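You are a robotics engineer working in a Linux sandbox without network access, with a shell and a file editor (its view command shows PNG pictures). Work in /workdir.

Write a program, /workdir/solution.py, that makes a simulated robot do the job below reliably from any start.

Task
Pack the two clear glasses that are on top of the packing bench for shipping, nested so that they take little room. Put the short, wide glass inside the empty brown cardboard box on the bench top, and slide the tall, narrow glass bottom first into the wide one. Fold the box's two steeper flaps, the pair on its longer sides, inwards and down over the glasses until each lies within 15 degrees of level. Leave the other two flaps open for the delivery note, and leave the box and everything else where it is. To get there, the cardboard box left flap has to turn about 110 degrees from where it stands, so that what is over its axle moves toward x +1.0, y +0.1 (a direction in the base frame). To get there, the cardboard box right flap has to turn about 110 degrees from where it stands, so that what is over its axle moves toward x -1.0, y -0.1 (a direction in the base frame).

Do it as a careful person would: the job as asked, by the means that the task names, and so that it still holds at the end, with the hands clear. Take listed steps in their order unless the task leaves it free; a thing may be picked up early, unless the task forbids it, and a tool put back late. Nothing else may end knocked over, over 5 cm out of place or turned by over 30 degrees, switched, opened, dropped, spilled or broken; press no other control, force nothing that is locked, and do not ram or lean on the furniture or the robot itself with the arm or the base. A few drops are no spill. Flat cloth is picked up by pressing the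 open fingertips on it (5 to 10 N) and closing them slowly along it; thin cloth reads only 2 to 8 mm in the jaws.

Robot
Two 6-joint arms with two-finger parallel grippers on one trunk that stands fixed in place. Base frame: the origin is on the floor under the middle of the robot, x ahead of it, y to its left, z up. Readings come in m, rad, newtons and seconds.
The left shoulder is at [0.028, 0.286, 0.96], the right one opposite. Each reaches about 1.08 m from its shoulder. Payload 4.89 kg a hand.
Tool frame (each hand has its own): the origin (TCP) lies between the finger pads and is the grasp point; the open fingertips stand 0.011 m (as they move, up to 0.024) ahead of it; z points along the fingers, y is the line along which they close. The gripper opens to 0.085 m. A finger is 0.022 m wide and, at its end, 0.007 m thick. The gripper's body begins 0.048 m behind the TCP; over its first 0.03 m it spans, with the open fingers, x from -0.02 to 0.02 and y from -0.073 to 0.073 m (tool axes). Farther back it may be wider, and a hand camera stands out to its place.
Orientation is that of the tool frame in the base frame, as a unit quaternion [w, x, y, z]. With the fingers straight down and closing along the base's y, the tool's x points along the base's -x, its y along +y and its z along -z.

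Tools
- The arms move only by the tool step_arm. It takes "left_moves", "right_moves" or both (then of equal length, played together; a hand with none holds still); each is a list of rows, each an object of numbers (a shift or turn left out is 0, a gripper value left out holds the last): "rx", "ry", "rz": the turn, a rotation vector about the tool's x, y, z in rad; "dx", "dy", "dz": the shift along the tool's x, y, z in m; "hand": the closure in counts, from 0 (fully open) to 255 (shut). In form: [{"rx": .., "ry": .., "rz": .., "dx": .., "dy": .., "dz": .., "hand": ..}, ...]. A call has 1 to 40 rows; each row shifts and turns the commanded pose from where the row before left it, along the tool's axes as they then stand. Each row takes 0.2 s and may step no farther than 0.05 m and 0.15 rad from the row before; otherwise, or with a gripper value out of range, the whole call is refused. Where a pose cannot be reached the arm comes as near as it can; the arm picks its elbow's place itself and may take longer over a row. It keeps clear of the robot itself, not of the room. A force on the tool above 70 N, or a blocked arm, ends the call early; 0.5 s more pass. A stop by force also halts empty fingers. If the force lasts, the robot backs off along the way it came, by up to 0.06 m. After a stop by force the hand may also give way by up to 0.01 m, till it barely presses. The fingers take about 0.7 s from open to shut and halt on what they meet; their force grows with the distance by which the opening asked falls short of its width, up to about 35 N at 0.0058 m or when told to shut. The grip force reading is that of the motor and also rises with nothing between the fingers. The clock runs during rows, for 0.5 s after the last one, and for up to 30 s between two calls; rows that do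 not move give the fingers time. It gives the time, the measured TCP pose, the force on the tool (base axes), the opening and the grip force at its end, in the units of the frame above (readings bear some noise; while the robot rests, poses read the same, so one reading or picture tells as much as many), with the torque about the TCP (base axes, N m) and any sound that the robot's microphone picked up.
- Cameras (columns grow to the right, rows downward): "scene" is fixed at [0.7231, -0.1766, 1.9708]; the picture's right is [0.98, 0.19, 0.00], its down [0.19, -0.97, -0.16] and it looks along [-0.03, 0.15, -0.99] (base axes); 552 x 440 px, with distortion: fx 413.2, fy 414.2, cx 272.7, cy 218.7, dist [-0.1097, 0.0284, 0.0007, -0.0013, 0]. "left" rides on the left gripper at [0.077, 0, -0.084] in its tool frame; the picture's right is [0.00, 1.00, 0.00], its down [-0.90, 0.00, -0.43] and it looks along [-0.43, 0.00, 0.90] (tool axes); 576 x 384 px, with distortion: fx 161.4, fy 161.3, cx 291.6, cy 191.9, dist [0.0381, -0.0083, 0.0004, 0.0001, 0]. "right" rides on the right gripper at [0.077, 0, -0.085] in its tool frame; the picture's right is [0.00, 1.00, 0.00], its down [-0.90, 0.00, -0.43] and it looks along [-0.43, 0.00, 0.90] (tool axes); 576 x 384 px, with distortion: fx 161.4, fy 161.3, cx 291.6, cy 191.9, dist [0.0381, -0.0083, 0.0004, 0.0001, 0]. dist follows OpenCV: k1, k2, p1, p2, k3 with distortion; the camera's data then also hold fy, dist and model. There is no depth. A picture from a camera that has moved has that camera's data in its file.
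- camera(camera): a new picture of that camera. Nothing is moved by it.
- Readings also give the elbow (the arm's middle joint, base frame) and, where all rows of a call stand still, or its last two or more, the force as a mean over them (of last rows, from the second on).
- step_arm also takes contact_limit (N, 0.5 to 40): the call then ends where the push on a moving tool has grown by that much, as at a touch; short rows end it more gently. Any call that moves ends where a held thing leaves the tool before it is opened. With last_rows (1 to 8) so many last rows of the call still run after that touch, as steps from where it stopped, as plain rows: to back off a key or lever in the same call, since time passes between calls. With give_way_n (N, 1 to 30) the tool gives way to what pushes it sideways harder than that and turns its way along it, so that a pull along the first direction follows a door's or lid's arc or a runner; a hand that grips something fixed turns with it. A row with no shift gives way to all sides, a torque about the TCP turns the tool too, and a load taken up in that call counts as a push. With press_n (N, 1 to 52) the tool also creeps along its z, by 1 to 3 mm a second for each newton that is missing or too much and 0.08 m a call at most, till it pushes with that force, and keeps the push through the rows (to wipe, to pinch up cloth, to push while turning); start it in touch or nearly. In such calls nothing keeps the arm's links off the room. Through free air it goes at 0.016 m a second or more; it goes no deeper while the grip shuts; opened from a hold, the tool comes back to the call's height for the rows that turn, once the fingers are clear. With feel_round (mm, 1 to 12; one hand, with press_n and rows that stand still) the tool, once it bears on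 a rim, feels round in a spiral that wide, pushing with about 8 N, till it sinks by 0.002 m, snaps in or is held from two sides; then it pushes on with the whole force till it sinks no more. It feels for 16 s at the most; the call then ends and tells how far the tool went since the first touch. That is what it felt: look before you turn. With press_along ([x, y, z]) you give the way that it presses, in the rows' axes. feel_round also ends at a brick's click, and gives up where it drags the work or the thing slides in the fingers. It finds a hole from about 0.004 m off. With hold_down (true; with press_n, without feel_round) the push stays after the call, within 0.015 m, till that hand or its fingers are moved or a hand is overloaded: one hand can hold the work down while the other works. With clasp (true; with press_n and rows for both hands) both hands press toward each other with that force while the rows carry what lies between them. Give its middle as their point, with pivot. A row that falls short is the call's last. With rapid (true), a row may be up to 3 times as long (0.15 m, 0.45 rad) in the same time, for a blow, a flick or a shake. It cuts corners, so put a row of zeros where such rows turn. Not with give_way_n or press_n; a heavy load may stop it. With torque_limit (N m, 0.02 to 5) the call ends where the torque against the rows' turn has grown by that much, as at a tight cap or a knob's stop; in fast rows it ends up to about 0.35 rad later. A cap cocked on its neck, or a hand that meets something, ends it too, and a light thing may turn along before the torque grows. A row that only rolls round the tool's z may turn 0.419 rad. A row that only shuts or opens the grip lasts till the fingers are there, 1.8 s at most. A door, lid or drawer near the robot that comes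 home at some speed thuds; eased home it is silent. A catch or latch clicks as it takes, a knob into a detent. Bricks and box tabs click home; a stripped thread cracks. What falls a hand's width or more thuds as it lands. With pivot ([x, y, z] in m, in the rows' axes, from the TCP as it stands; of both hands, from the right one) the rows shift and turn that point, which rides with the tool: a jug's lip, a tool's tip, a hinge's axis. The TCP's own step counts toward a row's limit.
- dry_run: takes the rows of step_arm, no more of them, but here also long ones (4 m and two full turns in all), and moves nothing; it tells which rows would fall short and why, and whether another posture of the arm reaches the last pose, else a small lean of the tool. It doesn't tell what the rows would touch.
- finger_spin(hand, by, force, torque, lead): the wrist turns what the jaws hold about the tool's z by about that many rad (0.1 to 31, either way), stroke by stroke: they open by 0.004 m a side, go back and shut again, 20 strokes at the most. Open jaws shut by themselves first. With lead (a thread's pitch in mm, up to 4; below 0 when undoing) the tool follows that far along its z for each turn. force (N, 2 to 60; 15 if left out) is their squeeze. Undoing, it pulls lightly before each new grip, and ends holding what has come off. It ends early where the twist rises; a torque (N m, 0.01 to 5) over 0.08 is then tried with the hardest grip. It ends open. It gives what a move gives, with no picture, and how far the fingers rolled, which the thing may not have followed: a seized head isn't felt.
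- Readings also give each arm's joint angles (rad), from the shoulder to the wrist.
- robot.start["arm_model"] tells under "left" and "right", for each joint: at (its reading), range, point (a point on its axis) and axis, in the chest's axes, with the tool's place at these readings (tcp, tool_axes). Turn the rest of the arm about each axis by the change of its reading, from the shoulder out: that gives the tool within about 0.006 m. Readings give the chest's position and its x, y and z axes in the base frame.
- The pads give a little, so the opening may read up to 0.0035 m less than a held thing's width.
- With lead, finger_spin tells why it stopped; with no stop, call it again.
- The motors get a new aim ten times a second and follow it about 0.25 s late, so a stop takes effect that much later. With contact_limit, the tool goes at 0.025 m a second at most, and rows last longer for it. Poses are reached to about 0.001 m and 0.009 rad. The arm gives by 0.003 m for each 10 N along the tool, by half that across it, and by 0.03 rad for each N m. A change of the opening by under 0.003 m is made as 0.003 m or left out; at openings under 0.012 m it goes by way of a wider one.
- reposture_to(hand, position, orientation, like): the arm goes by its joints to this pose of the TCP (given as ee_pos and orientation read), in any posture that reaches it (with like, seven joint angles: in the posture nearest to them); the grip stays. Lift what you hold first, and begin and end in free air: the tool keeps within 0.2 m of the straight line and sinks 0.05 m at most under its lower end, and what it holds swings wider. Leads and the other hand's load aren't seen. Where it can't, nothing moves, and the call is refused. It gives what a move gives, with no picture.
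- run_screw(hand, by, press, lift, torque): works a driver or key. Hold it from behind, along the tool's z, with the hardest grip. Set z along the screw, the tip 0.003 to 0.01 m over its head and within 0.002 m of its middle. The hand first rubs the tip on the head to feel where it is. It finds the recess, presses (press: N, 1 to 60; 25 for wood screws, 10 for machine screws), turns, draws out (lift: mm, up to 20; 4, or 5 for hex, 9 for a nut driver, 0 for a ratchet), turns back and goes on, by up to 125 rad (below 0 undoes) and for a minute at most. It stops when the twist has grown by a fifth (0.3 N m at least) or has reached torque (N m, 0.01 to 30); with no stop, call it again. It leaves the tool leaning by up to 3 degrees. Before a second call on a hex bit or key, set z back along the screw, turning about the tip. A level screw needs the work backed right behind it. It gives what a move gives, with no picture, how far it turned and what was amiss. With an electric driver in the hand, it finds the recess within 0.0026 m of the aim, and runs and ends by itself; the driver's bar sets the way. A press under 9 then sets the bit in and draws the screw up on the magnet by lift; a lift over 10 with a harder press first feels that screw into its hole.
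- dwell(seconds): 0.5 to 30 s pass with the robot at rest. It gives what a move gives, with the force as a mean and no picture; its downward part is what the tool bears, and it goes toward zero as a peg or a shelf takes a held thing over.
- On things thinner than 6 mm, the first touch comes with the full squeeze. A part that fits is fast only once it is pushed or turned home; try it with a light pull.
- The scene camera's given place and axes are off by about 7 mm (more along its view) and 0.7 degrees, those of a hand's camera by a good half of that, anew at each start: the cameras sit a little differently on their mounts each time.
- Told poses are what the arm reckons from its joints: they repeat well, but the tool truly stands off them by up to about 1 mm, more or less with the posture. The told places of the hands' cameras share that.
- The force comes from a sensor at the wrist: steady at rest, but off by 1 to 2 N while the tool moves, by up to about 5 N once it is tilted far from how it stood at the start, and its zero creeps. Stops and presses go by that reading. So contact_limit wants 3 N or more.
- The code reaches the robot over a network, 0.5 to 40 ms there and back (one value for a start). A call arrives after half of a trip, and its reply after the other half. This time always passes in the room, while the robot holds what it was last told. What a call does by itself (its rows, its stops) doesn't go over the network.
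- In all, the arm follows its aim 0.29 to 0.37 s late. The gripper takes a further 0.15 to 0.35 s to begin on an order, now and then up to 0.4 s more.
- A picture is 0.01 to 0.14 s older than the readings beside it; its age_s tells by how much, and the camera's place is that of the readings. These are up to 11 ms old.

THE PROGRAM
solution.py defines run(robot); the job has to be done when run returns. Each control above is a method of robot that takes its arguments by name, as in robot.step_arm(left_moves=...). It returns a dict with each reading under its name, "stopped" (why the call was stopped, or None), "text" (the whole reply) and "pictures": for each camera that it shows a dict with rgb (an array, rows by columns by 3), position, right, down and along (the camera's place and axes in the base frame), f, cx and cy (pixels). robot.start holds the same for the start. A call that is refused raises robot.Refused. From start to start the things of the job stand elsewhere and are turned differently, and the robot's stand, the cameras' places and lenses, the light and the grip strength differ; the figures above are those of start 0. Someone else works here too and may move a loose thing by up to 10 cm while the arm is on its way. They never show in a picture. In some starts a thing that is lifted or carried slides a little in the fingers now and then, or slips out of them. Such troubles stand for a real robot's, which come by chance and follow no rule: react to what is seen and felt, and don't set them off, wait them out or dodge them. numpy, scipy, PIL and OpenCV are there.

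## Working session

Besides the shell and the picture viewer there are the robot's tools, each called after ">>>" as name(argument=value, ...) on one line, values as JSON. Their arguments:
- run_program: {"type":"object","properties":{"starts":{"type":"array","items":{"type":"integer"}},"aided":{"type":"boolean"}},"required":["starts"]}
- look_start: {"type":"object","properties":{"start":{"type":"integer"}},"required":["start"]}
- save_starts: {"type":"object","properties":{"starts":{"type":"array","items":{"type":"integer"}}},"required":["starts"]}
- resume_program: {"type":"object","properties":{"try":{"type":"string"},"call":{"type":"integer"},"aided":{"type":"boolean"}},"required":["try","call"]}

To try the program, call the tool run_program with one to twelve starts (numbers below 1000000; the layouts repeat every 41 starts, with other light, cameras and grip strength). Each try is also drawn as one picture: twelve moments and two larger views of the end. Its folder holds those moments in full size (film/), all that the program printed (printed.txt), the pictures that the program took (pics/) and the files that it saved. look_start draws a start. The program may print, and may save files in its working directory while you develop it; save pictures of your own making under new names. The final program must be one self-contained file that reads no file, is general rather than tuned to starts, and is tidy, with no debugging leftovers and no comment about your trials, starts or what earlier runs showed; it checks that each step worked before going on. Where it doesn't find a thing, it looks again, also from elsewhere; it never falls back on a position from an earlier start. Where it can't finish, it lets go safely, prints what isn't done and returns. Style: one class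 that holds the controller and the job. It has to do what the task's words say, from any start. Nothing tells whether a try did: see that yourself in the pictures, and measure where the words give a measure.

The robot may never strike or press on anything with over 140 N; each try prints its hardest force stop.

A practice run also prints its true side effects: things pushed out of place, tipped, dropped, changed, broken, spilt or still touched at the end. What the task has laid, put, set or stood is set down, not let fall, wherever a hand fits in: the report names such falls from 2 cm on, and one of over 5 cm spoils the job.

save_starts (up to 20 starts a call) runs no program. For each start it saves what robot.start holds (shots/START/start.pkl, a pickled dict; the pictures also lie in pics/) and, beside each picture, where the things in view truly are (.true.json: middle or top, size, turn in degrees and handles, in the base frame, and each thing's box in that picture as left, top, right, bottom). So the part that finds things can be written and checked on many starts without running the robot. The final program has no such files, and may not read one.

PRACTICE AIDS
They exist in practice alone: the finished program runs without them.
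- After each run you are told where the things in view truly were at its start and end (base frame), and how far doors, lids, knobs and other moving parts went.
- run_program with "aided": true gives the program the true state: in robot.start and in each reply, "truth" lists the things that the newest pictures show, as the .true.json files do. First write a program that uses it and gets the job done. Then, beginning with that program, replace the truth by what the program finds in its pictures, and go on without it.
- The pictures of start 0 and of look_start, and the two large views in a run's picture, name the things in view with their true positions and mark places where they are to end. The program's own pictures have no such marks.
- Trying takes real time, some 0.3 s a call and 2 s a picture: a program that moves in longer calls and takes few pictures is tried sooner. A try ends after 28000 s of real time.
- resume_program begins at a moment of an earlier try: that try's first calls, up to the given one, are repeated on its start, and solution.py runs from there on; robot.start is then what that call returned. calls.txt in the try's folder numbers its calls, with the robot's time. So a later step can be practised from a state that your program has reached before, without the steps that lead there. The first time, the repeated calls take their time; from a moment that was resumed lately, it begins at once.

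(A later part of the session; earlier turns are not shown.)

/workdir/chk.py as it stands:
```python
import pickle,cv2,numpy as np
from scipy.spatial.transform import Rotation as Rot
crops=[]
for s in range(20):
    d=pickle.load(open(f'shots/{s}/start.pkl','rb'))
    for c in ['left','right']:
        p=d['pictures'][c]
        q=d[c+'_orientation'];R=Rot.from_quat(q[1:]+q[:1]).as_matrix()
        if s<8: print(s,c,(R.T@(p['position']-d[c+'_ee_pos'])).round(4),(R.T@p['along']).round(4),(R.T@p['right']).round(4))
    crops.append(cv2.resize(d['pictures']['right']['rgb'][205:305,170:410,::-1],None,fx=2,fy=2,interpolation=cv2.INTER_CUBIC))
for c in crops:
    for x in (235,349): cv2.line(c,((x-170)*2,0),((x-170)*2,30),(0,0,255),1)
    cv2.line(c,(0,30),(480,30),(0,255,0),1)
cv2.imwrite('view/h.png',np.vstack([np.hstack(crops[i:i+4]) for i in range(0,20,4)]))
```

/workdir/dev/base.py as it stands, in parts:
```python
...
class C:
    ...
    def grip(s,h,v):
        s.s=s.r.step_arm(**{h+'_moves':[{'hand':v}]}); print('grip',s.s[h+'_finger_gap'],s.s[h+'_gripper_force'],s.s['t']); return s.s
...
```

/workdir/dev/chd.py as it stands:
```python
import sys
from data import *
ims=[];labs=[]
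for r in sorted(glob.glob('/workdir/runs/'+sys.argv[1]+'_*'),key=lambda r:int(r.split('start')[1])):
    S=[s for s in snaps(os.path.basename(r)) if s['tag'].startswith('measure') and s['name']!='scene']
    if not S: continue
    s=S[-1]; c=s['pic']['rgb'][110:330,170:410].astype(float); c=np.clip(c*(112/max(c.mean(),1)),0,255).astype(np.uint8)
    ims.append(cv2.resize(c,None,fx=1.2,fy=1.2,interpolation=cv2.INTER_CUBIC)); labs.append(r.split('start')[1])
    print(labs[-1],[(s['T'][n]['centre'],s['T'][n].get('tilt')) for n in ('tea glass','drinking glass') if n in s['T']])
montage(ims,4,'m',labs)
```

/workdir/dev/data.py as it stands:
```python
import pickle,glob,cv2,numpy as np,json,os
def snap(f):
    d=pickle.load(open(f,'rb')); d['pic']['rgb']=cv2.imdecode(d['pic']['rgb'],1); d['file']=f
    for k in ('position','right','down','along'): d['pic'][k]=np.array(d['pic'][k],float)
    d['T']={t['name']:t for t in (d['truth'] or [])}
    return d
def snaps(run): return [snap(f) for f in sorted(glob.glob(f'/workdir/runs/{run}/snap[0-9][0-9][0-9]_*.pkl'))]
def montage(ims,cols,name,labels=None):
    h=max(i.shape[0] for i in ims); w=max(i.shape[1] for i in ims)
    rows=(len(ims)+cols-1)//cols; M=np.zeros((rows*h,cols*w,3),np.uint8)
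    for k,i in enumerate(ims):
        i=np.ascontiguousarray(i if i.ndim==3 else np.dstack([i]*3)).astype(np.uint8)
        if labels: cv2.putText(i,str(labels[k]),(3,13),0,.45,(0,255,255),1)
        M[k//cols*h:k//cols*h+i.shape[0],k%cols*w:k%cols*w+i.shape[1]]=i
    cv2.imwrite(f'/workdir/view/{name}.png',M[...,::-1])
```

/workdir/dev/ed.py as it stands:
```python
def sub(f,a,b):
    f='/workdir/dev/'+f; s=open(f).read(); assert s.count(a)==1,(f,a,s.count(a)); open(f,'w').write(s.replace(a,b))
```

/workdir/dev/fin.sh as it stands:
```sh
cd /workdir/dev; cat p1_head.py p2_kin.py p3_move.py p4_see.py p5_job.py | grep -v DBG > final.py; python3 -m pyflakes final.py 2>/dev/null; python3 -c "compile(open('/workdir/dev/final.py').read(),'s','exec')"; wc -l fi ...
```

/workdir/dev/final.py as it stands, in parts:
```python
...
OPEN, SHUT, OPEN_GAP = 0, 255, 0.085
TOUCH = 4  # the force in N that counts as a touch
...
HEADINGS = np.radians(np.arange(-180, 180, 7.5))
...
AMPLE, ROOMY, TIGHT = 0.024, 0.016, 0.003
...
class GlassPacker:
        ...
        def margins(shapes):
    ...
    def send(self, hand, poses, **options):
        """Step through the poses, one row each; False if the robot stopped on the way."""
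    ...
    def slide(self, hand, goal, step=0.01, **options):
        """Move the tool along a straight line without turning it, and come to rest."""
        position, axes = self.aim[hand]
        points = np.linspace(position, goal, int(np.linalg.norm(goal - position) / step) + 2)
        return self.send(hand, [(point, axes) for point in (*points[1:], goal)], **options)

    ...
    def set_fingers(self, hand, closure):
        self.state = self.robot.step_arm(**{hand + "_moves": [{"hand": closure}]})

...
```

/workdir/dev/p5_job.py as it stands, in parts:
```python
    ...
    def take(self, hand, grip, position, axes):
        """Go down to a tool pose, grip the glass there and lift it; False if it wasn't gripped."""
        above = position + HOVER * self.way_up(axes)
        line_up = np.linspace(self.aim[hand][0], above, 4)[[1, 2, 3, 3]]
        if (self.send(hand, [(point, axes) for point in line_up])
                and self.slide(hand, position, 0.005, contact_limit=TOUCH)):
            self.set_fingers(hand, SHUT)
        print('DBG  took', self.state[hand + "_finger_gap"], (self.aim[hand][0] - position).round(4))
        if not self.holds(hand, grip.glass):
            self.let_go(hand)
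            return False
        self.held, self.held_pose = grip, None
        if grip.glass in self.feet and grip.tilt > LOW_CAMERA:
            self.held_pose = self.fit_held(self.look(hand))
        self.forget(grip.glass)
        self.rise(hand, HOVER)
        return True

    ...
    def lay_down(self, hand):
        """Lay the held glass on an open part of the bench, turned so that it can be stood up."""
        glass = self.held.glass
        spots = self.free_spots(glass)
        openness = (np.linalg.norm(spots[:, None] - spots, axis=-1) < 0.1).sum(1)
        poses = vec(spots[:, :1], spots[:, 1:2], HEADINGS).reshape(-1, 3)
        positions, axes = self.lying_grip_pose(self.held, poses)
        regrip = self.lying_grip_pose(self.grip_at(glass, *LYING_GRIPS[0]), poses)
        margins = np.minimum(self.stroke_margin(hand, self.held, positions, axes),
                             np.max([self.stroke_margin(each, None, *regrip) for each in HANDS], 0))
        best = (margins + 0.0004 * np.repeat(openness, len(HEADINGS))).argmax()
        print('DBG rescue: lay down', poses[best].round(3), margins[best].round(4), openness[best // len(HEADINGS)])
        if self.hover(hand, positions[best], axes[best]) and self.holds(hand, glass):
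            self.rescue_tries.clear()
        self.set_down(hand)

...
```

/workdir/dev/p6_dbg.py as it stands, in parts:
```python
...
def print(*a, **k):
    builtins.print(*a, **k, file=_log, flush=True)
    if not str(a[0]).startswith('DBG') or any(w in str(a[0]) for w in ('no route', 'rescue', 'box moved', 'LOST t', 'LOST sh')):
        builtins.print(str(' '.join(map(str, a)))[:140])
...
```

```bash
cd /workdir; for s in 22 32; do echo == $s; grep -B2 "took" runs/042_start$s/log.txt | grep -v "^--" | cut -c1-170 | grep -v "send right 4 \|send left 4 " | head -34; done; grep -h "lying\|TRUE" runs/042_start22/log.txt | head -24; cd dev; python3 chd.py 042
```

```text
== 22
DBG   send right 11 t 31.7 [ 0.3 -0.6  0.2] [-1.9  0.5  0.9] [-0.2, -0.2, 0.4] 0.0853  []
DBG  took 0.0784 [ 0.0001 -0.0002  0.0001]
DBG   send right 11 t 53.4 [-0.1  0.4  0.7] [-0.6 -2.9 -0.5] [-0.3, -0.2, 0.7] 0.0853  []
DBG  took 0.0771 [-0.      0.0001  0.0002]
DBG   send right 11 t 151.4 [ 0.7 -0.4  0. ] [-2.   0.9  0.4] [-1.6, 0.6, 1.2] 0.0853  []
DBG  took 0.0736 [ 0.0002 -0.0001  0.    ]
DBG   send right 11 t 263.3 [-0.3  0.3 38.1] [-3.8  0.4 -1.6] [-1.2, 0.0, 1.7] 0.0853 stopped in row 4 (right hand): the force on the tool changed by as much as was asked
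DBG  took 0.0853 [-0.0003  0.0003  0.0381]
DBG   send right 11 t 355.9 [-0.4  0.6 37.4] [-1.4  1.2  1. ] [-2.4, 0.3, 1.4] 0.0853 stopped in row 4 (right hand): the force on the tool changed by as much as was asked
DBG  took 0.0853 [-0.0004  0.0006  0.0374]
DBG   send right 11 t 442.5 [ 0.  -0.4 -0.3] [ 1.6  1.  -3.7] [0.3, -0.3, 0.4] 0.0853  []
DBG  took 0.0752 [ 0.     -0.0001 -0.0001]
DBG   send right 11 t 551.6 [0.4 0.6 4.1] [0.6 0.9 2.5] [-0.6, -1.3, 1.4] 0.0853 stopped in row 11 (right hand): the force on the tool changed by as much as was asked; th
DBG  took 0.0853 [0.0004 0.0006 0.0041]
DBG   send right 11 t 642.2 [-0.6  0.4 15.5] [1.4 1.6 4.4] [-1.3, -1.9, 1.8] 0.0853 stopped in row 9 (right hand): the force on the tool changed by as much as was asked; 
DBG  took 0.0853 [-0.0006  0.0004  0.0155]
DBG   send right 11 t 731.2 [-0.2 -0.6 -0.3] [-1.1 -0.5 -2.6] [-0.1, 0.2, 0.6] 0.0853  []
DBG  took 0.076 [-0.0001 -0.0002 -0.0001]
DBG   send right 11 t 837.6 [ 0.4 -0.1  0.9] [ 2.4 -5.9  1.2] [-0.3, -1.4, 4.0] 0.0853  []
DBG  took 0.0788 [ 0.0001 -0.      0.0003]
DBG   send right 11 t 884.1 [0.4 0.2 0.6] [-5.7 -1.9 -3.1] [-0.7, -0.6, 1.0] 0.0853  []
DBG  took 0.0792 [0.0001 0.     0.0002]
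DBG   send right 11 t 921.5 [ 0.3  0.1 -0.2] [-0.6 -0.5  3.1] [-0.3, -0.1, 0.7] 0.0853  []
DBG  took 0.0631 [ 0.0001  0.     -0.    ]
== 32
DBG   send right 11 t 37.6 [-0.  -0.  -0.5] [-4.1 -2.8  0.7] [-0.9, -0.8, 0.5] 0.0852  []
DBG  took 0.078 [-0.     -0.     -0.0001]
DBG   send right 11 t 127.2 [ 0.3 -0.3  5.9] [-0.3  3.3  0.7] [0.0, -1.2, 0.9] 0.0852  []
DBG  took 0.0852 [ 0.0003 -0.0003  0.0059]
DBG   send right 11 t 218.7 [0.3 0.1 8.6] [ 3.3 12.6  2.5] [-0.2, -1.9, 0.9] 0.0852  []
DBG  took 0.0852 [0.0003 0.0001 0.0086]
TRUE ([1.091, -0.305, 0.858], 49.0, 87)
DBG    lying 7 0.32 [ 1.0849 -0.3001 -0.1889]
DBG    lying 8 0.36 [ 1.092  -0.3046 -0.1332]
TRUE ([0.784, -0.373, 0.858], 137.0, 87)
DBG    lying 7 0.21 [ 0.7833 -0.3736  3.5648]
DBG    lying 8 0.36 [ 0.7829 -0.3744  3.5872]
TRUE ([0.784, -0.373, 0.858], 137.0, 87)
DBG    lying 7 0.22 [ 0.7831 -0.3732  3.5574]
DBG    lying 8 0.39 [ 0.7835 -0.3737  3.564 ]
TRUE ([0.784, -0.373, 0.858], 137.0, 87)
DBG    lying 7 0.21 [ 0.7831 -0.3724  3.5743]
DBG    lying 8 0.37 [ 0.7851 -0.3738  3.5745]
TRUE ([0.934, -0.373, 0.858], -161.0, 87)
DBG    lying 7 0.27 [ 0.9334 -0.3747  4.7825]
DBG    lying 8 0.41 [ 0.9342 -0.3735  4.7268]
TRUE ([0.934, -0.373, 0.858], -161.0, 87)
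DBG    lying 7 0.28 [ 0.9342 -0.3729  4.7546]
DBG    lying 8 0.44 [ 0.935  -0.3736  4.7448]
TRUE ([0.934, -0.373, 0.858], -161.0, 87)
DBG    lying 7 0.28 [ 0.9343 -0.3746  4.7196]
DBG    lying 8 0.42 [ 0.9347 -0.3724  4.7431]
TRUE ([0.93, -0.37, 0.858], -162.0, 87)
DBG    lying 7 0.25 [ 0.9306 -0.3728  4.656 ]
DBG    lying 8 0.4 [ 0.9305 -0.3708  4.6978]
20 [([0.89, 0.094, 0.872], 0), ([0.891, 0.095, 0.897], 0)]
22 [([0.8, -0.012, 0.872], 0), ([0.8, -0.012, 0.897], 0)]
23 [([0.707, 0.184, 0.872], 0), ([0.706, 0.185, 0.897], 0)]
24 [([0.814, 0.009, 0.872], 0), ([0.815, 0.008, 0.897], 0)]
26 [([0.845, 0.038, 0.872], 0), ([0.844, 0.036, 0.897], 0)]
27 [([0.737, 0.148, 0.872], 0), ([0.737, 0.148, 0.897], 0)]
28 [([0.726, 0.213, 0.872], 0), ([0.727, 0.212, 0.897], 0)]
30 [([0.846, 0.055, 0.872], 0), ([0.847, 0.055, 0.897], 0)]
31 [([0.748, 0.194, 0.872], 0), ([0.748, 0.193, 0.897], 0)]
32 [([1.093, -0.149, 0.858], 87), ([0.816, -0.374, 0.879], 0)]
33 [([0.881, 0.097, 0.872], 0), ([0.882, 0.099, 0.897], 0)]
34 [([0.829, 0.098, 0.872], 0), ([0.83, 0.097, 0.897], 0)]
```

View /workdir/view/m.png

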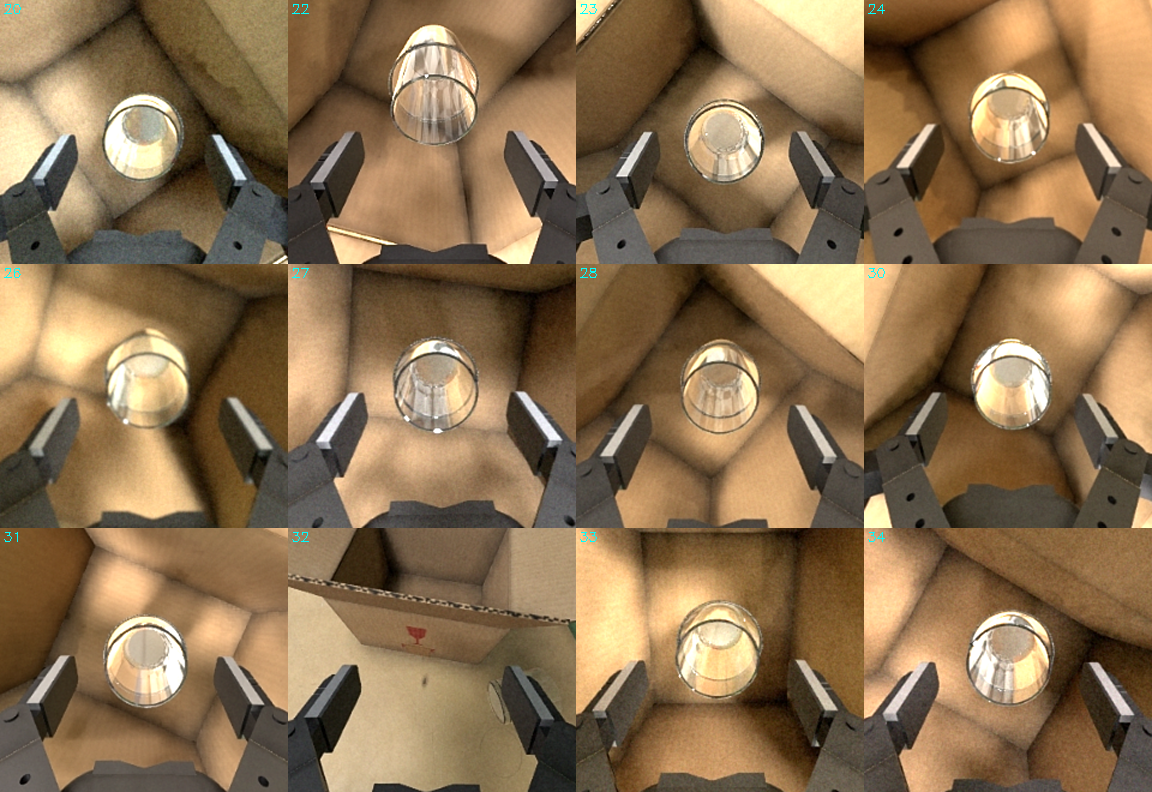

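```bash
cd /workdir/dev; python3 - <<'EOF'
from data import *
S=snaps('042_start22')
R=[s for s in S if s['tag'].startswith('rescue')]
sc=[s for s in S if s['name']=='scene' and 'tour' in s['tag']]
ims=[sc[3],R[1],sc[6],R[5]]
montage([s['pic']['rgb'] for s in ims],2,'m',[s['file'][-20:] for s in ims])
EOF
```

```text
(no output)
```

View /workdir/view/m.png

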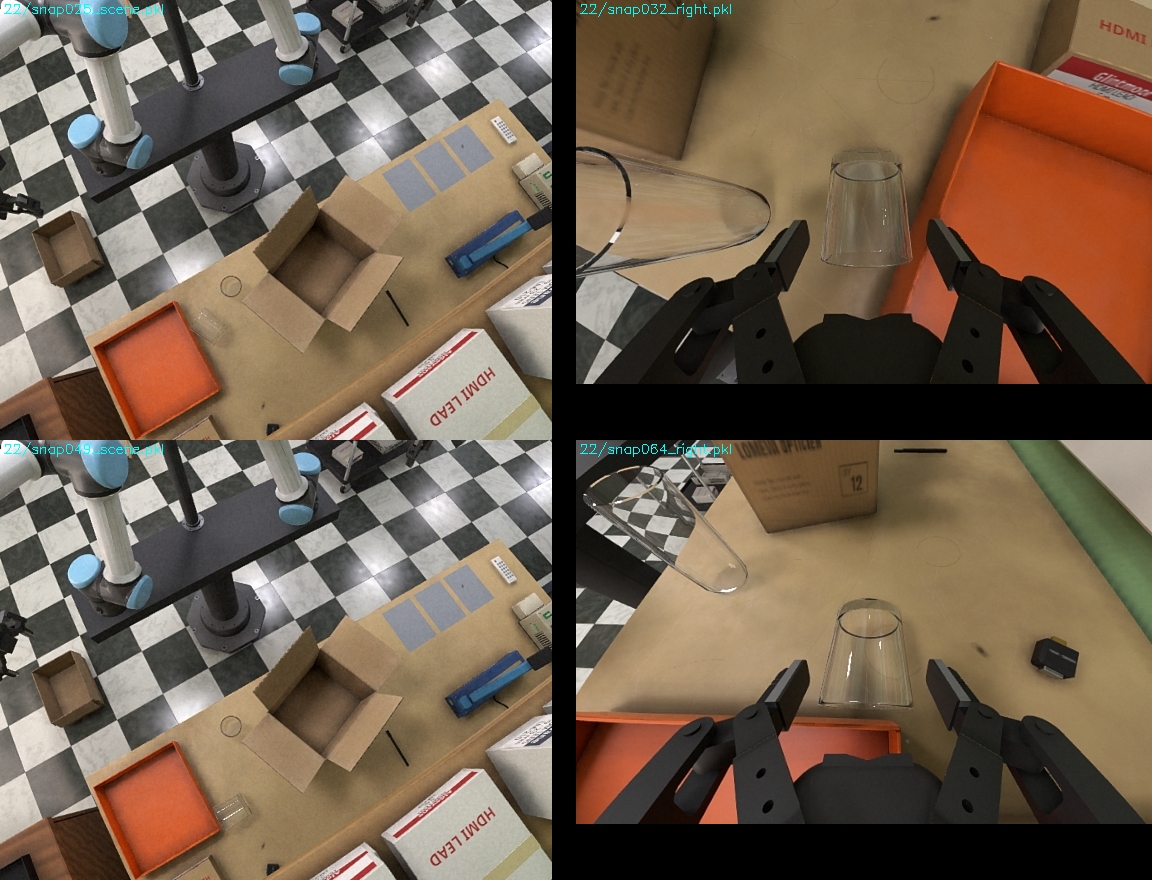

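```bash
cd /workdir/dev; cat > e8.py <<'EOF'
from ed import sub
sub('p5_job.py','''        openness = (np.linalg.norm(spots[:, None] - spots, axis=-1) < 0.1).sum(1)
''','')
sub('p5_job.py','''        best = (margins + 0.0004 * np.repeat(openness, len(HEADINGS))).argmax()
        print('DBG rescue: lay down', poses[best].round(3), margins[best].round(4), openness[best // len(HEADINGS)])
''','''        palms = regrip[0] - 0.04 * regrip[1][..., 2]
        openness = sum((np.linalg.norm(places[:, None, :2] - spots[:, :2], axis=-1) < 0.06).sum(1)
                       for places in (poses, palms))
        best = (np.minimum(margins, ROOMY) + 0.0005 * openness).argmax()
        print('DBG rescue: lay down', poses[best].round(3), margins[best].round(4), openness[best])
''')
sub('p5_job.py','''        if (self.send(hand, [(point, axes) for point in line_up])
                and self.slide(hand, position, 0.005, contact_limit=TOUCH)):
            self.set_fingers(hand, SHUT)
''','''        if self.send(hand, [(point, axes) for point in line_up]):
            self.slide(hand, position, 0.005, contact_limit=TOUCH)
        shortfall = position - self.aim[hand][0]
        if np.linalg.norm(shortfall) < 0.009:
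            self.set_fingers(hand, SHUT)
''')
sub('p5_job.py','''        self.held, self.held_pose = grip, None
''','''        self.held, self.held_pose = grip._replace(foot=grip.foot + shortfall @ axes), None
''')
EOF
grep -c palms p5_job.py; python3 e8.py; sh fin.sh; awk 'length>100{print FILENAME": "FNR": "length}' final.py; sed -n '/def take/,/def let_go/p;/def lay_down/,/def recover/p' final.py
```

```text
0
1383 final.py
    def take(self, hand, grip, position, axes):
        """Go down to a tool pose, grip the glass there and lift it; False if it wasn't gripped."""
        above = position + HOVER * self.way_up(axes)
        line_up = np.linspace(self.aim[hand][0], above, 4)[[1, 2, 3, 3]]
        if self.send(hand, [(point, axes) for point in line_up]):
            self.slide(hand, position, 0.005, contact_limit=TOUCH)
        shortfall = position - self.aim[hand][0]
        if np.linalg.norm(shortfall) < 0.009:
            self.set_fingers(hand, SHUT)
        if not self.holds(hand, grip.glass):
            self.let_go(hand)
            return False
        self.held, self.held_pose = grip._replace(foot=grip.foot + shortfall @ axes), None
        if grip.glass in self.feet and grip.tilt > LOW_CAMERA:
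            self.held_pose = self.fit_held(self.look(hand))
        self.forget(grip.glass)
        self.rise(hand, HOVER)
        return True

    def let_go(self, hand):
    def lay_down(self, hand):
        """Lay the held glass on an open part of the bench, turned so that it can be stood up."""
        glass = self.held.glass
        spots = self.free_spots(glass)
        poses = vec(spots[:, :1], spots[:, 1:2], HEADINGS).reshape(-1, 3)
        positions, axes = self.lying_grip_pose(self.held, poses)
        regrip = self.lying_grip_pose(self.grip_at(glass, *LYING_GRIPS[0]), poses)
        margins = np.minimum(self.stroke_margin(hand, self.held, positions, axes),
                             np.max([self.stroke_margin(each, None, *regrip) for each in HANDS], 0))
        palms = regrip[0] - 0.04 * regrip[1][..., 2]
        openness = sum((np.linalg.norm(places[:, None, :2] - spots[:, :2], axis=-1) < 0.06).sum(1)
                       for places in (poses, palms))
        best = (np.minimum(margins, ROOMY) + 0.0005 * openness).argmax()
        if self.hover(hand, positions[best], axes[best]) and self.holds(hand, glass):
            self.rescue_tries.clear()
        self.set_down(hand)

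    def rescue(self, glass, lying, views):
        """Look at a lying glass from close by, and stand it up or lay it where that can be done."""
        for _ in range(5):
            hand, grip, roll = self.plan_rescue(glass, lying)
            if not self.hover(hand, *self.lying_grip_pose(grip, lying, roll)):
                continue
            views.append(self.look(hand))
            pose, score = self.find_lying(views, glass, [lying])
            (x, y, turn), lying = pose - lying, pose
            if score < LYING_SEEN:
                return
            if score > LYING_FOUND and np.hypot(x, y) < 0.015 and np.cos(turn) > 0.993:
                self.rescue_tries[grip.tilt] += 1
                if not self.take(hand, grip, *self.lying_grip_pose(grip, lying, roll)):
                    return
                if abs(grip.tilt) < STANDING_TILT:
                    return self.put(hand, self.aim[hand][0])
                return self.lay_down(hand)

    def recover(self):
```

```bash
cd /workdir; cp dev/final.py solution.py; cp dev/final.py dev/final_v043.py; md5sum solution.py; grep -c "DBG" solution.py; cat dev/chk.py; ls runs | sed 's/.*start//' | sort -n | uniq | tr '\n' ' '
```

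```text
7bdc0d1e2ad63c9905d7eed8eea04621  solution.py
0
"""Final-build runs: montage of the last close look, and the sequence of hand pictures."""
import sys
from data import *
ims=[];labs=[]
for r in sorted(glob.glob('/workdir/runs/'+sys.argv[1]+'_*'),key=lambda r:int(r.split('start')[1])):
    fs=sorted(glob.glob(r+'/pics/*_left.json')+glob.glob(r+'/pics/*_right.json')); last=None; seq=''; prev=0
    for f in fs:
        n=int(os.path.basename(f)[:3])
        if not n: continue
        single=not os.path.exists(f'{r}/pics/{n+1:03d}_scene.png')
        if single: last=f
        c='L' if 'left.json' in f else 'R'
        seq+=('' if n-prev<1 else '')+(c if single else c.lower()); prev=n
    im=cv2.imread(last[:-4]+'png')[...,::-1]
    c=im[110:330,170:410].astype(float); c=np.clip(c*(112/max(c.mean(),1)),0,255).astype(np.uint8)
    ims.append(cv2.resize(c,None,fx=1.4,fy=1.4,interpolation=cv2.INTER_CUBIC)); labs.append(f"{r.split('start')[1]} {os.path.basename(last)[:3]}")
    print(r.split('start')[1],seq)
montage(ims,4,'m',labs)
0 1 2 3 4 5 6 7 8 9 10 11 12 13 14 15 16 17 18 19 20 21 22 23 24 25 26 27 28 29 30 31 32 33 34 35 36 37 38 39 40 41 42 43 44 45 46 47 48 49 50 51 52 53 54 56 57 59 60 61 62 67 70 85 86 88 89 90 92 93 95 96 98 100 101 205 206 207 208 209 210 211 212 213 214 215 216 217 218 219 220 221 234 235 236 237 238 239 240 241 242 243 244 245 246 251 279 282 287 328 369 
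```

>>> run_program(starts=[222,223,224,225,226,227,228,229,230,231,232,233])

```text
start 222: the program ran to its end; ended at 196 s after 114 calls; force stops 0; side effects: none; picture: runs/043_start222/film.png
truly, at the start (base frame, m): tea glass middle [0.974, 0.023, 0.866], turned -133.0 degrees; cardboard box middle [0.819, 0.226, 0.906], turned 91.0 degrees; drinking glass middle [0.84, -0.004, 0.879], turned -139.0 degrees; cardboard box left flap middle [0.821, 0.098, 1.048], turned to 25.0 degrees (shut -90.0, open 60.0); cardboard box right flap middle [0.817, 0.354, 1.048], turned to 25.0 degrees (shut -90.0, open 60.0); cardboard box back flap middle [0.645, 0.224, 1.027], turned to 60.0 degrees (shut -90.0, open 60.0)
truly, at the end (base frame, m): cardboard box middle [0.819, 0.226, 0.906], turned 91.0 degrees; cardboard box left flap middle [0.82, 0.185, 0.995], turned to -87.9 degrees (shut -90.0, open 60.0); cardboard box right flap middle [0.819, 0.267, 0.993], turned to -90.0 degrees (shut -90.0, open 60.0)
truly, parts that move: cardboard box left flap turns from -90 (shut) to 60 (open) degrees: 25 at the start, -87.9 to 25.1 on the way, -87.9 at the end; cardboard box right flap turns from -90 (shut) to 60 (open) degrees: 25 at the start, -90 to 25 on the way, -90 at the end; cardboard box back flap turns from -90 (shut) to 60 (open) degrees: 60 at the start, 60 to 60 on the way, 60 at the end; cardboard box front flap turns from -90 (shut) to 60 (open) degrees: 60 at the start, 60 to 60 on the way, 60 at the end; brackets drawer slides from 0 (shut) to 312 (open) mm: 0 at the start, 0 to 0 on the way, 0 at the end; hire remotes drawer slides from 0 (shut) to 312 (open) mm: 0 at the start, 0 to 0 on the way, 0 at the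 end; bag sealer arm turns from 36 (shut) to 0 (open) degrees: 36 at the start, 36 to 36 on the way, 36 at the end; packing tape drawer slides from 0 (shut) to 312 (open) mm: 0 at the start, 0 to 0 on the way, 0 at the end
Done: the glasses are nested in the box and both steep flaps lie level.

start 223: the program ran to its end; ended at 143 s after 79 calls; force stops 0; side effects: none; picture: runs/043_start223/film.png
truly, at the start (base frame, m): tea glass middle [0.923, -0.308, 0.866], turned 170.0 degrees; cardboard box middle [0.786, 0.025, 0.906], turned 62.0 degrees; drinking glass middle [0.7, -0.353, 0.879], turned 16.0 degrees; cardboard box left flap middle [0.725, -0.088, 1.048], turned to 25.0 degrees (shut -90.0, open 60.0); cardboard box right flap middle [0.847, 0.138, 1.048], turned to 25.0 degrees (shut -90.0, open 60.0); cardboard box back flap middle [0.632, 0.108, 1.027], turned to 60.0 degrees (shut -90.0, open 60.0)
truly, at the end (base frame, m): cardboard box middle [0.787, 0.027, 0.906], turned 62.0 degrees; cardboard box left flap middle [0.768, -0.009, 0.992], turned to -90.0 degrees (shut -90.0, open 60.0); cardboard box right flap middle [0.806, 0.063, 0.995], turned to -87.9 degrees (shut -90.0, open 60.0)
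truly, parts that move: cardboard box left flap turns from -90 (shut) to 60 (open) degrees: 25 at the start, -90 to 26.5 on the way, -90 at the end; cardboard box right flap turns from -90 (shut) to 60 (open) degrees: 25 at the start, -87.9 to 25.1 on the way, -87.9 at the end; cardboard box back flap turns from -90 (shut) to 60 (open) degrees: 60 at the start, 60 to 60 on the way, 60 at the end; cardboard box front flap turns from -90 (shut) to 60 (open) degrees: 60 at the start, 60 to 60 on the way, 60 at the end; hire remotes drawer slides from 0 (shut) to 312 (open) mm: 0 at the start, 0 to 0 on the way, 0 at the end; brackets drawer slides from 0 (shut) to 312 (open) mm: 0 at the start, 0 to 0 on the way, 0 at the end; bag sealer arm turns from 36 (shut) to 0 (open) degrees: 36 at the start, 36 to 36 on the way, 36 at the end
Done: the glasses are nested in the box and both steep flaps lie level.

start 224: the program ran to its end; ended at 184 s after 103 calls; force stops 0; side effects: none; picture: runs/043_start224/film.png
truly, at the start (base frame, m): tea glass middle [1.029, -0.342, 0.866], turned 89.0 degrees; cardboard box middle [0.955, -0.13, 0.906], turned 91.0 degrees; drinking glass middle [0.737, -0.408, 0.879], turned -121.0 degrees; cardboard box left flap middle [0.956, -0.258, 1.048], turned to 25.0 degrees (shut -90.0, open 60.0); cardboard box right flap middle [0.954, -0.002, 1.048], turned to 25.0 degrees (shut -90.0, open 60.0)
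truly, at the end (base frame, m): cardboard box middle [0.955, -0.13, 0.906], turned 90.0 degrees; drinking glass middle [0.911, -0.108, 0.897], turned 138.0 degrees; cardboard box left flap middle [0.955, -0.171, 0.995], turned to -87.9 degrees (shut -90.0, open 60.0); cardboard box right flap middle [0.955, -0.089, 0.993], turned to -90.0 degrees (shut -90.0, open 60.0)
truly, parts that move: cardboard box left flap turns from -90 (shut) to 60 (open) degrees: 25 at the start, -87.9 to 25.1 on the way, -87.9 at the end; cardboard box right flap turns from -90 (shut) to 60 (open) degrees: 25 at the start, -90 to 25.1 on the way, -90 at the end; cardboard box back flap turns from -90 (shut) to 60 (open) degrees: 60 at the start, 60 to 60 on the way, 60 at the end; cardboard box front flap turns from -90 (shut) to 60 (open) degrees: 60 at the start, 60 to 60 on the way, 60 at the end; hire remotes drawer slides from 0 (shut) to 312 (open) mm: 0 at the start, 0 to 0 on the way, 0 at the end; brackets drawer slides from 0 (shut) to 312 (open) mm: 0 at the start, 0 to 0 on the way, 0 at the end
Done: the glasses are nested in the box and both steep flaps lie level.

start 225: the program ran to its end; ended at 204 s after 105 calls; force stops 0; side effects: none; picture: runs/043_start225/film.png
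truly, at the start (base frame, m): tea glass middle [0.693, -0.352, 0.866], turned -52.0 degrees; cardboard box middle [0.919, 0.081, 0.906], turned 35.0 degrees; drinking glass middle [0.68, -0.15, 0.879], turned 160.0 degrees; cardboard box left flap middle [0.814, 0.009, 1.048], turned to 25.0 degrees (shut -90.0, open 60.0); cardboard box right flap middle [1.024, 0.153, 1.048], turned to 25.0 degrees (shut -90.0, open 60.0)
truly, at the end (base frame, m): cardboard box middle [0.919, 0.081, 0.906], turned 34.0 degrees; cardboard box left flap middle [0.885, 0.058, 0.993], turned to -89.8 degrees (shut -90.0, open 60.0); cardboard box right flap middle [0.953, 0.104, 0.995], turned to -87.6 degrees (shut -90.0, open 60.0)
truly, parts that move: cardboard box left flap turns from -90 (shut) to 60 (open) degrees: 25 at the start, -89.8 to 25.1 on the way, -89.8 at the end; cardboard box right flap turns from -90 (shut) to 60 (open) degrees: 25 at the start, -87.6 to 25.1 on the way, -87.6 at the end; cardboard box front flap turns from -90 (shut) to 60 (open) degrees: 60 at the start, 60 to 60 on the way, 60 at the end; cardboard box back flap turns from -90 (shut) to 60 (open) degrees: 60 at the start, 60 to 60 on the way, 60 at the end; hire remotes drawer slides from 0 (shut) to 312 (open) mm: 0 at the start, 0 to 0 on the way, 0 at the end; brackets drawer slides from 0 (shut) to 312 (open) mm: 0 at the start, 0 to 0 on the way, 0 at the end; bag sealer arm turns from 36 (shut) to 0 (open) degrees: 36 at the start, 36 to 36 on the way, 36 at the end
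Done: the glasses are nested in the box and both steep flaps lie level.

start 226: the program ran to its end; ended at 145 s after 79 calls; force stops 0; side effects: none; picture: runs/043_start226/film.png
truly, at the start (base frame, m): tea glass middle [0.926, -0.26, 0.866], turned -148.0 degrees; cardboard box middle [0.801, 0.054, 0.906], turned -162.0 degrees; drinking glass middle [0.764, -0.421, 0.879], turned -69.0 degrees; cardboard box left flap middle [0.922, 0.094, 1.048], turned to 25.0 degrees (shut -90.0, open 60.0); cardboard box right flap middle [0.68, 0.014, 1.048], turned to 25.0 degrees (shut -90.0, open 60.0)
truly, at the end (base frame, m): cardboard box middle [0.801, 0.054, 0.906], turned -162.0 degrees; cardboard box left flap middle [0.84, 0.067, 0.996], turned to -86.5 degrees (shut -90.0, open 60.0); cardboard box right flap middle [0.762, 0.041, 0.994], turned to -89.0 degrees (shut -90.0, open 60.0)
truly, parts that move: cardboard box left flap turns from -90 (shut) to 60 (open) degrees: 25 at the start, -86.5 to 25.1 on the way, -86.5 at the end; cardboard box right flap turns from -90 (shut) to 60 (open) degrees: 25 at the start, -89 to 25 on the way, -89 at the end; cardboard box back flap turns from -90 (shut) to 60 (open) degrees: 60 at the start, 60 to 60 on the way, 60 at the end; cardboard box front flap turns from -90 (shut) to 60 (open) degrees: 60 at the start, 60 to 60 on the way, 60 at the end; hire remotes drawer slides from 0 (shut) to 312 (open) mm: 0 at the start, 0 to 0 on the way, 0 at the end; brackets drawer slides from 0 (shut) to 312 (open) mm: 0 at the start, 0 to 0 on the way, 0 at the end; bag sealer arm turns from 36 (shut) to 0 (open) degrees: 36 at the start, 36 to 36 on the way, 36 at the end
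Done: the glasses are nested in the box and both steep flaps lie level.

start 227: the program ran to its end; ended at 170 s after 97 calls; force stops 0; side effects: none; picture: runs/043_start227/film.png
truly, at the start (base frame, m): tea glass middle [0.989, -0.249, 0.866], turned -19.0 degrees; cardboard box middle [0.802, 0.008, 0.906], turned 20.0 degrees; drinking glass middle [0.721, -0.25, 0.879], turned 11.0 degrees; cardboard box left flap middle [0.682, -0.035, 1.048], turned to 25.0 degrees (shut -90.0, open 60.0); cardboard box right flap middle [0.922, 0.051, 1.048], turned to 25.0 degrees (shut -90.0, open 60.0); cardboard box back flap middle [0.743, 0.172, 1.027], turned to 60.0 degrees (shut -90.0, open 60.0)
truly, at the end (base frame, m): cardboard box middle [0.802, 0.008, 0.906], turned 20.0 degrees; cardboard box left flap middle [0.763, -0.006, 0.993], turned to -89.3 degrees (shut -90.0, open 60.0); cardboard box right flap middle [0.841, 0.022, 0.996], turned to -86.8 degrees (shut -90.0, open 60.0)
truly, parts that move: cardboard box left flap turns from -90 (shut) to 60 (open) degrees: 25 at the start, -89.3 to 25.1 on the way, -89.3 at the end; cardboard box right flap turns from -90 (shut) to 60 (open) degrees: 25 at the start, -86.8 to 25.1 on the way, -86.8 at the end; cardboard box back flap turns from -90 (shut) to 60 (open) degrees: 60 at the start, 60 to 60 on the way, 60 at the end; cardboard box front flap turns from -90 (shut) to 60 (open) degrees: 60 at the start, 59.7 to 60 on the way, 59.9 at the end; hire remotes drawer slides from 0 (shut) to 312 (open) mm: 0 at the start, 0 to 0 on the way, 0 at the end; brackets drawer slides from 0 (shut) to 312 (open) mm: 0 at the start, 0 to 0 on the way, 0 at the end;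 bag sealer arm turns from 36 (shut) to 0 (open) degrees: 36 at the start, 36 to 36 on the way, 36 at the end
Done: the glasses are nested in the box and both steep flaps lie level.

start 228: the program ran to its end; ended at 214 s after 125 calls; force stops 0; side effects: none; picture: runs/043_start228/film.png
truly, at the start (base frame, m): tea glass middle [0.983, -0.212, 0.866], turned 110.0 degrees; cardboard box middle [0.717, 0.171, 0.906], turned -90.0 degrees; drinking glass middle [0.709, -0.208, 0.879], turned 58.0 degrees; cardboard box left flap middle [0.717, 0.299, 1.048], turned to 25.0 degrees (shut -90.0, open 60.0); cardboard box right flap middle [0.717, 0.043, 1.048], turned to 25.0 degrees (shut -90.0, open 60.0); cardboard box front flap middle [0.543, 0.171, 1.027], turned to 60.0 degrees (shut -90.0, open 60.0)
truly, at the end (base frame, m): cardboard box middle [0.717, 0.171, 0.906], turned -90.0 degrees; cardboard box left flap middle [0.717, 0.212, 0.993], turned to -90.0 degrees (shut -90.0, open 60.0); cardboard box right flap middle [0.717, 0.13, 0.995], turned to -87.9 degrees (shut -90.0, open 60.0)
truly, parts that move: cardboard box left flap turns from -90 (shut) to 60 (open) degrees: 25 at the start, -90 to 25.1 on the way, -90 at the end; cardboard box right flap turns from -90 (shut) to 60 (open) degrees: 25 at the start, -87.9 to 25.1 on the way, -87.9 at the end; cardboard box front flap turns from -90 (shut) to 60 (open) degrees: 60 at the start, 60 to 60 on the way, 60 at the end; cardboard box back flap turns from -90 (shut) to 60 (open) degrees: 60 at the start, 60 to 60 on the way, 60 at the end; hire remotes drawer slides from 0 (shut) to 312 (open) mm: 0 at the start, 0 to 0 on the way, 0 at the end;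 brackets drawer slides from 0 (shut) to 312 (open) mm: 0 at the start, 0 to 0 on the way, 0 at the end
Done: the glasses are nested in the box and both steep flaps lie level.

start 229: the program ran to its end; ended at 208 s after 108 calls; force stops 0; side effects: none; picture: runs/043_start229/film.png
truly, at the start (base frame, m): tea glass middle [0.988, -0.317, 0.866], turned 165.0 degrees; cardboard box middle [0.811, 0.007, 0.906], turned -141.0 degrees; drinking glass middle [0.77, -0.256, 0.879], turned -76.0 degrees; cardboard box left flap middle [0.91, 0.088, 1.048], turned to 25.0 degrees (shut -90.0, open 60.0); cardboard box right flap middle [0.712, -0.074, 1.048], turned to 25.0 degrees (shut -90.0, open 60.0); cardboard box front flap middle [0.7, 0.142, 1.027], turned to 60.0 degrees (shut -90.0, open 60.0)
truly, at the end (base frame, m): cardboard box middle [0.811, 0.007, 0.906], turned -141.0 degrees; cardboard box left flap middle [0.843, 0.033, 0.995], turned to -87.8 degrees (shut -90.0, open 60.0); cardboard box right flap middle [0.779, -0.019, 0.993], turned to -89.9 degrees (shut -90.0, open 60.0)
truly, parts that move: cardboard box left flap turns from -90 (shut) to 60 (open) degrees: 25 at the start, -87.8 to 25.1 on the way, -87.8 at the end; cardboard box right flap turns from -90 (shut) to 60 (open) degrees: 25 at the start, -89.9 to 25.1 on the way, -89.9 at the end; cardboard box front flap turns from -90 (shut) to 60 (open) degrees: 60 at the start, 60 to 60 on the way, 60 at the end; cardboard box back flap turns from -90 (shut) to 60 (open) degrees: 60 at the start, 60 to 60 on the way, 60 at the end; hire remotes drawer slides from 0 (shut) to 312 (open) mm: 0 at the start, 0 to 0 on the way, 0 at the end;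 brackets drawer slides from 0 (shut) to 312 (open) mm: 0 at the start, 0 to 0 on the way, 0 at the end; bag sealer arm turns from 36 (shut) to 0 (open) degrees: 36 at the start, 36 to 36 on the way, 36 at the end
Done: the glasses are nested in the box and both steep flaps lie level.

start 230: the program ran to its end; ended at 164 s after 92 calls; force stops 0; side effects: none; picture: runs/043_start230/film.png
truly, at the start (base frame, m): tea glass middle [0.795, -0.421, 0.866], turned -100.0 degrees; cardboard box middle [0.738, 0.029, 0.906], turned -158.0 degrees; drinking glass middle [0.722, -0.262, 0.879], turned 87.0 degrees; cardboard box left flap middle [0.856, 0.077, 1.048], turned to 25.0 degrees (shut -90.0, open 60.0); cardboard box right flap middle [0.62, -0.019, 1.048], turned to 25.0 degrees (shut -90.0, open 60.0); cardboard box front flap middle [0.672, 0.19, 1.027], turned to 60.0 degrees (shut -90.0, open 60.0); cardboard box back flap middle [0.804, -0.132, 1.027], turned to 60.0 degrees (shut -90.0, open 60.0)
truly, at the end (base frame, m): cardboard box middle [0.738, 0.029, 0.906], turned -158.0 degrees; cardboard box left flap middle [0.776, 0.045, 0.998], turned to -84.7 degrees (shut -90.0, open 60.0); cardboard box right flap middle [0.7, 0.013, 0.995], turned to -88.0 degrees (shut -90.0, open 60.0)
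truly, parts that move: cardboard box left flap turns from -90 (shut) to 60 (open) degrees: 25 at the start, -84.7 to 25.1 on the way, -84.7 at the end; cardboard box right flap turns from -90 (shut) to 60 (open) degrees: 25 at the start, -88 to 25 on the way, -88 at the end; cardboard box front flap turns from -90 (shut) to 60 (open) degrees: 60 at the start, 60 to 60 on the way, 60 at the end; cardboard box back flap turns from -90 (shut) to 60 (open) degrees: 60 at the start, 60 to 60 on the way, 60 at the end; hire remotes drawer slides from 0 (shut) to 312 (open) mm: 0 at the start, 0 to 0 on the way, 0 at the end; brackets drawer slides from 0 (shut) to 312 (open) mm: 0 at the start, 0 to 0 on the way, 0 at the end; bag sealer arm turns from 36 (shut) to 0 (open) degrees: 36 at the start, 36 to 36 on the way, 36 at the end
Done: the glasses are nested in the box and both steep flaps lie level.

start 231: the program ran to its end; ended at 251 s after 133 calls; force stops 0; side effects: none; picture: runs/043_start231/film.png
truly, at the start (base frame, m): tea glass middle [1.067, -0.22, 0.866], turned 0.0 degrees; cardboard box middle [0.867, 0.02, 0.906], turned -96.0 degrees; drinking glass middle [0.717, -0.154, 0.879], turned -13.0 degrees; cardboard box left flap middle [0.879, 0.147, 1.048], turned to 25.0 degrees (shut -90.0, open 60.0); cardboard box right flap middle [0.855, -0.107, 1.048], turned to 25.0 degrees (shut -90.0, open 60.0); cardboard box front flap middle [0.693, 0.037, 1.027], turned to 60.0 degrees (shut -90.0, open 60.0)
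truly, at the end (base frame, m): cardboard box middle [0.867, 0.02, 0.906], turned -96.0 degrees; cardboard box left flap middle [0.871, 0.061, 0.995], turned to -87.5 degrees (shut -90.0, open 60.0); cardboard box right flap middle [0.863, -0.021, 0.993], turned to -89.7 degrees (shut -90.0, open 60.0)
truly, parts that move: cardboard box left flap turns from -90 (shut) to 60 (open) degrees: 25 at the start, -87.5 to 25.1 on the way, -87.5 at the end; cardboard box right flap turns from -90 (shut) to 60 (open) degrees: 25 at the start, -89.7 to 25.1 on the way, -89.7 at the end; cardboard box front flap turns from -90 (shut) to 60 (open) degrees: 60 at the start, 60 to 60 on the way, 60 at the end; cardboard box back flap turns from -90 (shut) to 60 (open) degrees: 60 at the start, 60 to 60 on the way, 60 at the end; brackets drawer slides from 0 (shut) to 312 (open) mm: 0 at the start, 0 to 0 on the way, 0 at the end; bag sealer arm turns from 36 (shut) to 0 (open) degrees: 36 at the start, 36 to 36 on the way, 36 at the end; packing tape drawer slides from 0 (shut) to 312 (open) mm: 0 at the start, 0 to 0 on the way, 0 at the end; hire remotes drawer slides from 0 (shut) to 312 (open) mm: 0 at the start, 0 to 0 on the way, 0 at the end
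Done: the glasses are nested in the box and both steep flaps lie level.

start 232: the program ran to its end; ended at 200 s after 113 calls; force stops 0; side effects: none; picture: runs/043_start232/film.png
truly, at the start (base frame, m): tea glass middle [0.663, -0.201, 0.866], turned -61.0 degrees; cardboard box middle [0.731, 0.143, 0.906], turned 45.0 degrees; drinking glass middle [0.785, -0.121, 0.879], turned 150.0 degrees; cardboard box left flap middle [0.64, 0.053, 1.048], turned to 25.0 degrees (shut -90.0, open 60.0); cardboard box right flap middle [0.822, 0.233, 1.048], turned to 25.0 degrees (shut -90.0, open 60.0); cardboard box back flap middle [0.608, 0.267, 1.027], turned to 60.0 degrees (shut -90.0, open 60.0)
truly, at the end (base frame, m): cardboard box middle [0.731, 0.143, 0.906], turned 45.0 degrees; cardboard box left flap middle [0.702, 0.114, 0.993], turned to -90.0 degrees (shut -90.0, open 60.0); cardboard box right flap middle [0.76, 0.172, 0.995], turned to -87.9 degrees (shut -90.0, open 60.0); cardboard box back flap middle [0.608, 0.267, 1.027], turned to 60.0 degrees (shut -90.0, open 60.0)
truly, parts that move: cardboard box left flap turns from -90 (shut) to 60 (open) degrees: 25 at the start, -90 to 25 on the way, -90 at the end; cardboard box right flap turns from -90 (shut) to 60 (open) degrees: 25 at the start, -87.9 to 25.1 on the way, -87.9 at the end; cardboard box back flap turns from -90 (shut) to 60 (open) degrees: 60 at the start, 60 to 60 on the way, 60 at the end; cardboard box front flap turns from -90 (shut) to 60 (open) degrees: 60 at the start, 60 to 60 on the way, 60 at the end; brackets drawer slides from 0 (shut) to 312 (open) mm: 0 at the start, 0 to 0 on the way, 0 at the end; hire remotes drawer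 slides from 0 (shut) to 312 (open) mm: 0 at the start, 0 to 0 on the way, 0 at the end; bag sealer arm turns from 36 (shut) to 0 (open) degrees: 36 at the start, 36 to 36 on the way, 36 at the end; packing tape drawer slides from 0 (shut) to 312 (open) mm: 0 at the start, 0 to 0 on the way, 0 at the end
Done: the glasses are nested in the box and both steep flaps lie level.

start 233: the program ran to its end; ended at 234 s after 132 calls; force stops 0; side effects: none; picture: runs/043_start233/film.png
truly, at the start (base frame, m): tea glass middle [0.847, -0.279, 0.866], turned -33.0 degrees; cardboard box middle [0.755, 0.179, 0.906], turned 30.0 degrees; drinking glass middle [0.847, -0.116, 0.879], turned -56.0 degrees; cardboard box left flap middle [0.644, 0.116, 1.048], turned to 25.0 degrees (shut -90.0, open 60.0); cardboard box right flap middle [0.866, 0.242, 1.048], turned to 25.0 degrees (shut -90.0, open 60.0); cardboard box back flap middle [0.669, 0.33, 1.027], turned to 60.0 degrees (shut -90.0, open 60.0)
truly, at the end (base frame, m): cardboard box middle [0.755, 0.179, 0.906], turned 30.0 degrees; cardboard box left flap middle [0.719, 0.159, 0.994], turned to -88.6 degrees (shut -90.0, open 60.0); cardboard box right flap middle [0.791, 0.199, 0.997], turned to -85.9 degrees (shut -90.0, open 60.0); cardboard box back flap middle [0.669, 0.33, 1.027], turned to 60.0 degrees (shut -90.0, open 60.0)
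truly, parts that move: cardboard box left flap turns from -90 (shut) to 60 (open) degrees: 25 at the start, -88.6 to 25.1 on the way, -88.6 at the end; cardboard box right flap turns from -90 (shut) to 60 (open) degrees: 25 at the start, -85.9 to 25.1 on the way, -85.9 at the end; cardboard box back flap turns from -90 (shut) to 60 (open) degrees: 60 at the start, 60 to 60 on the way, 60 at the end; cardboard box front flap turns from -90 (shut) to 60 (open) degrees: 60 at the start, 60 to 60 on the way, 60 at the end; hire remotes drawer slides from 0 (shut) to 312 (open) mm: 0 at the start, 0 to 0 on the way, 0 at the end; brackets drawer slides from 0 (shut) to 312 (open) mm: 0 at the start, 0 to 0 on the way, 0 at the end; bag sealer arm turns from 36 (shut) to 0 (open) degrees: 36 at the start, 36 to 36 on the way, 36 at the end; packing tape drawer slides from 0 (shut) to 312 (open) mm: 0 at the start, 0 to 0 on the way, 0 at the end
Done: the glasses are nested in the box and both steep flaps lie level.
```

```bash
cd /workdir/dev; cp final.py safe.py; python3 chk.py 043
```

```text
222 RrRRrrRlLLllLLllLlLLllLllll
223 RrRRrrRrRRrrRrrll
224 RrRRRrRRrrRRrrRrRRrrRrrrr
225 RrRRrrRlLLllLlLLllLllll
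226 RrRRrrRrRRrrRrrll
227 RrRRrrRRrrrrRrRRrrRrrll
228 RrRRrrRlLLllLlLLLlLLlllLllll
229 RrRRrrRlLLllLrRRrrRrrll
230 RRRrRRrrRRrrRrRRrrRrrll
231 RrRRrrRlLLllLrRRrrRlLLllLllll
232 RlLLllLrRRrrRlLLllllLllll
233 RrRRrrRlLLllLrRRrrRlLLllLllll
```

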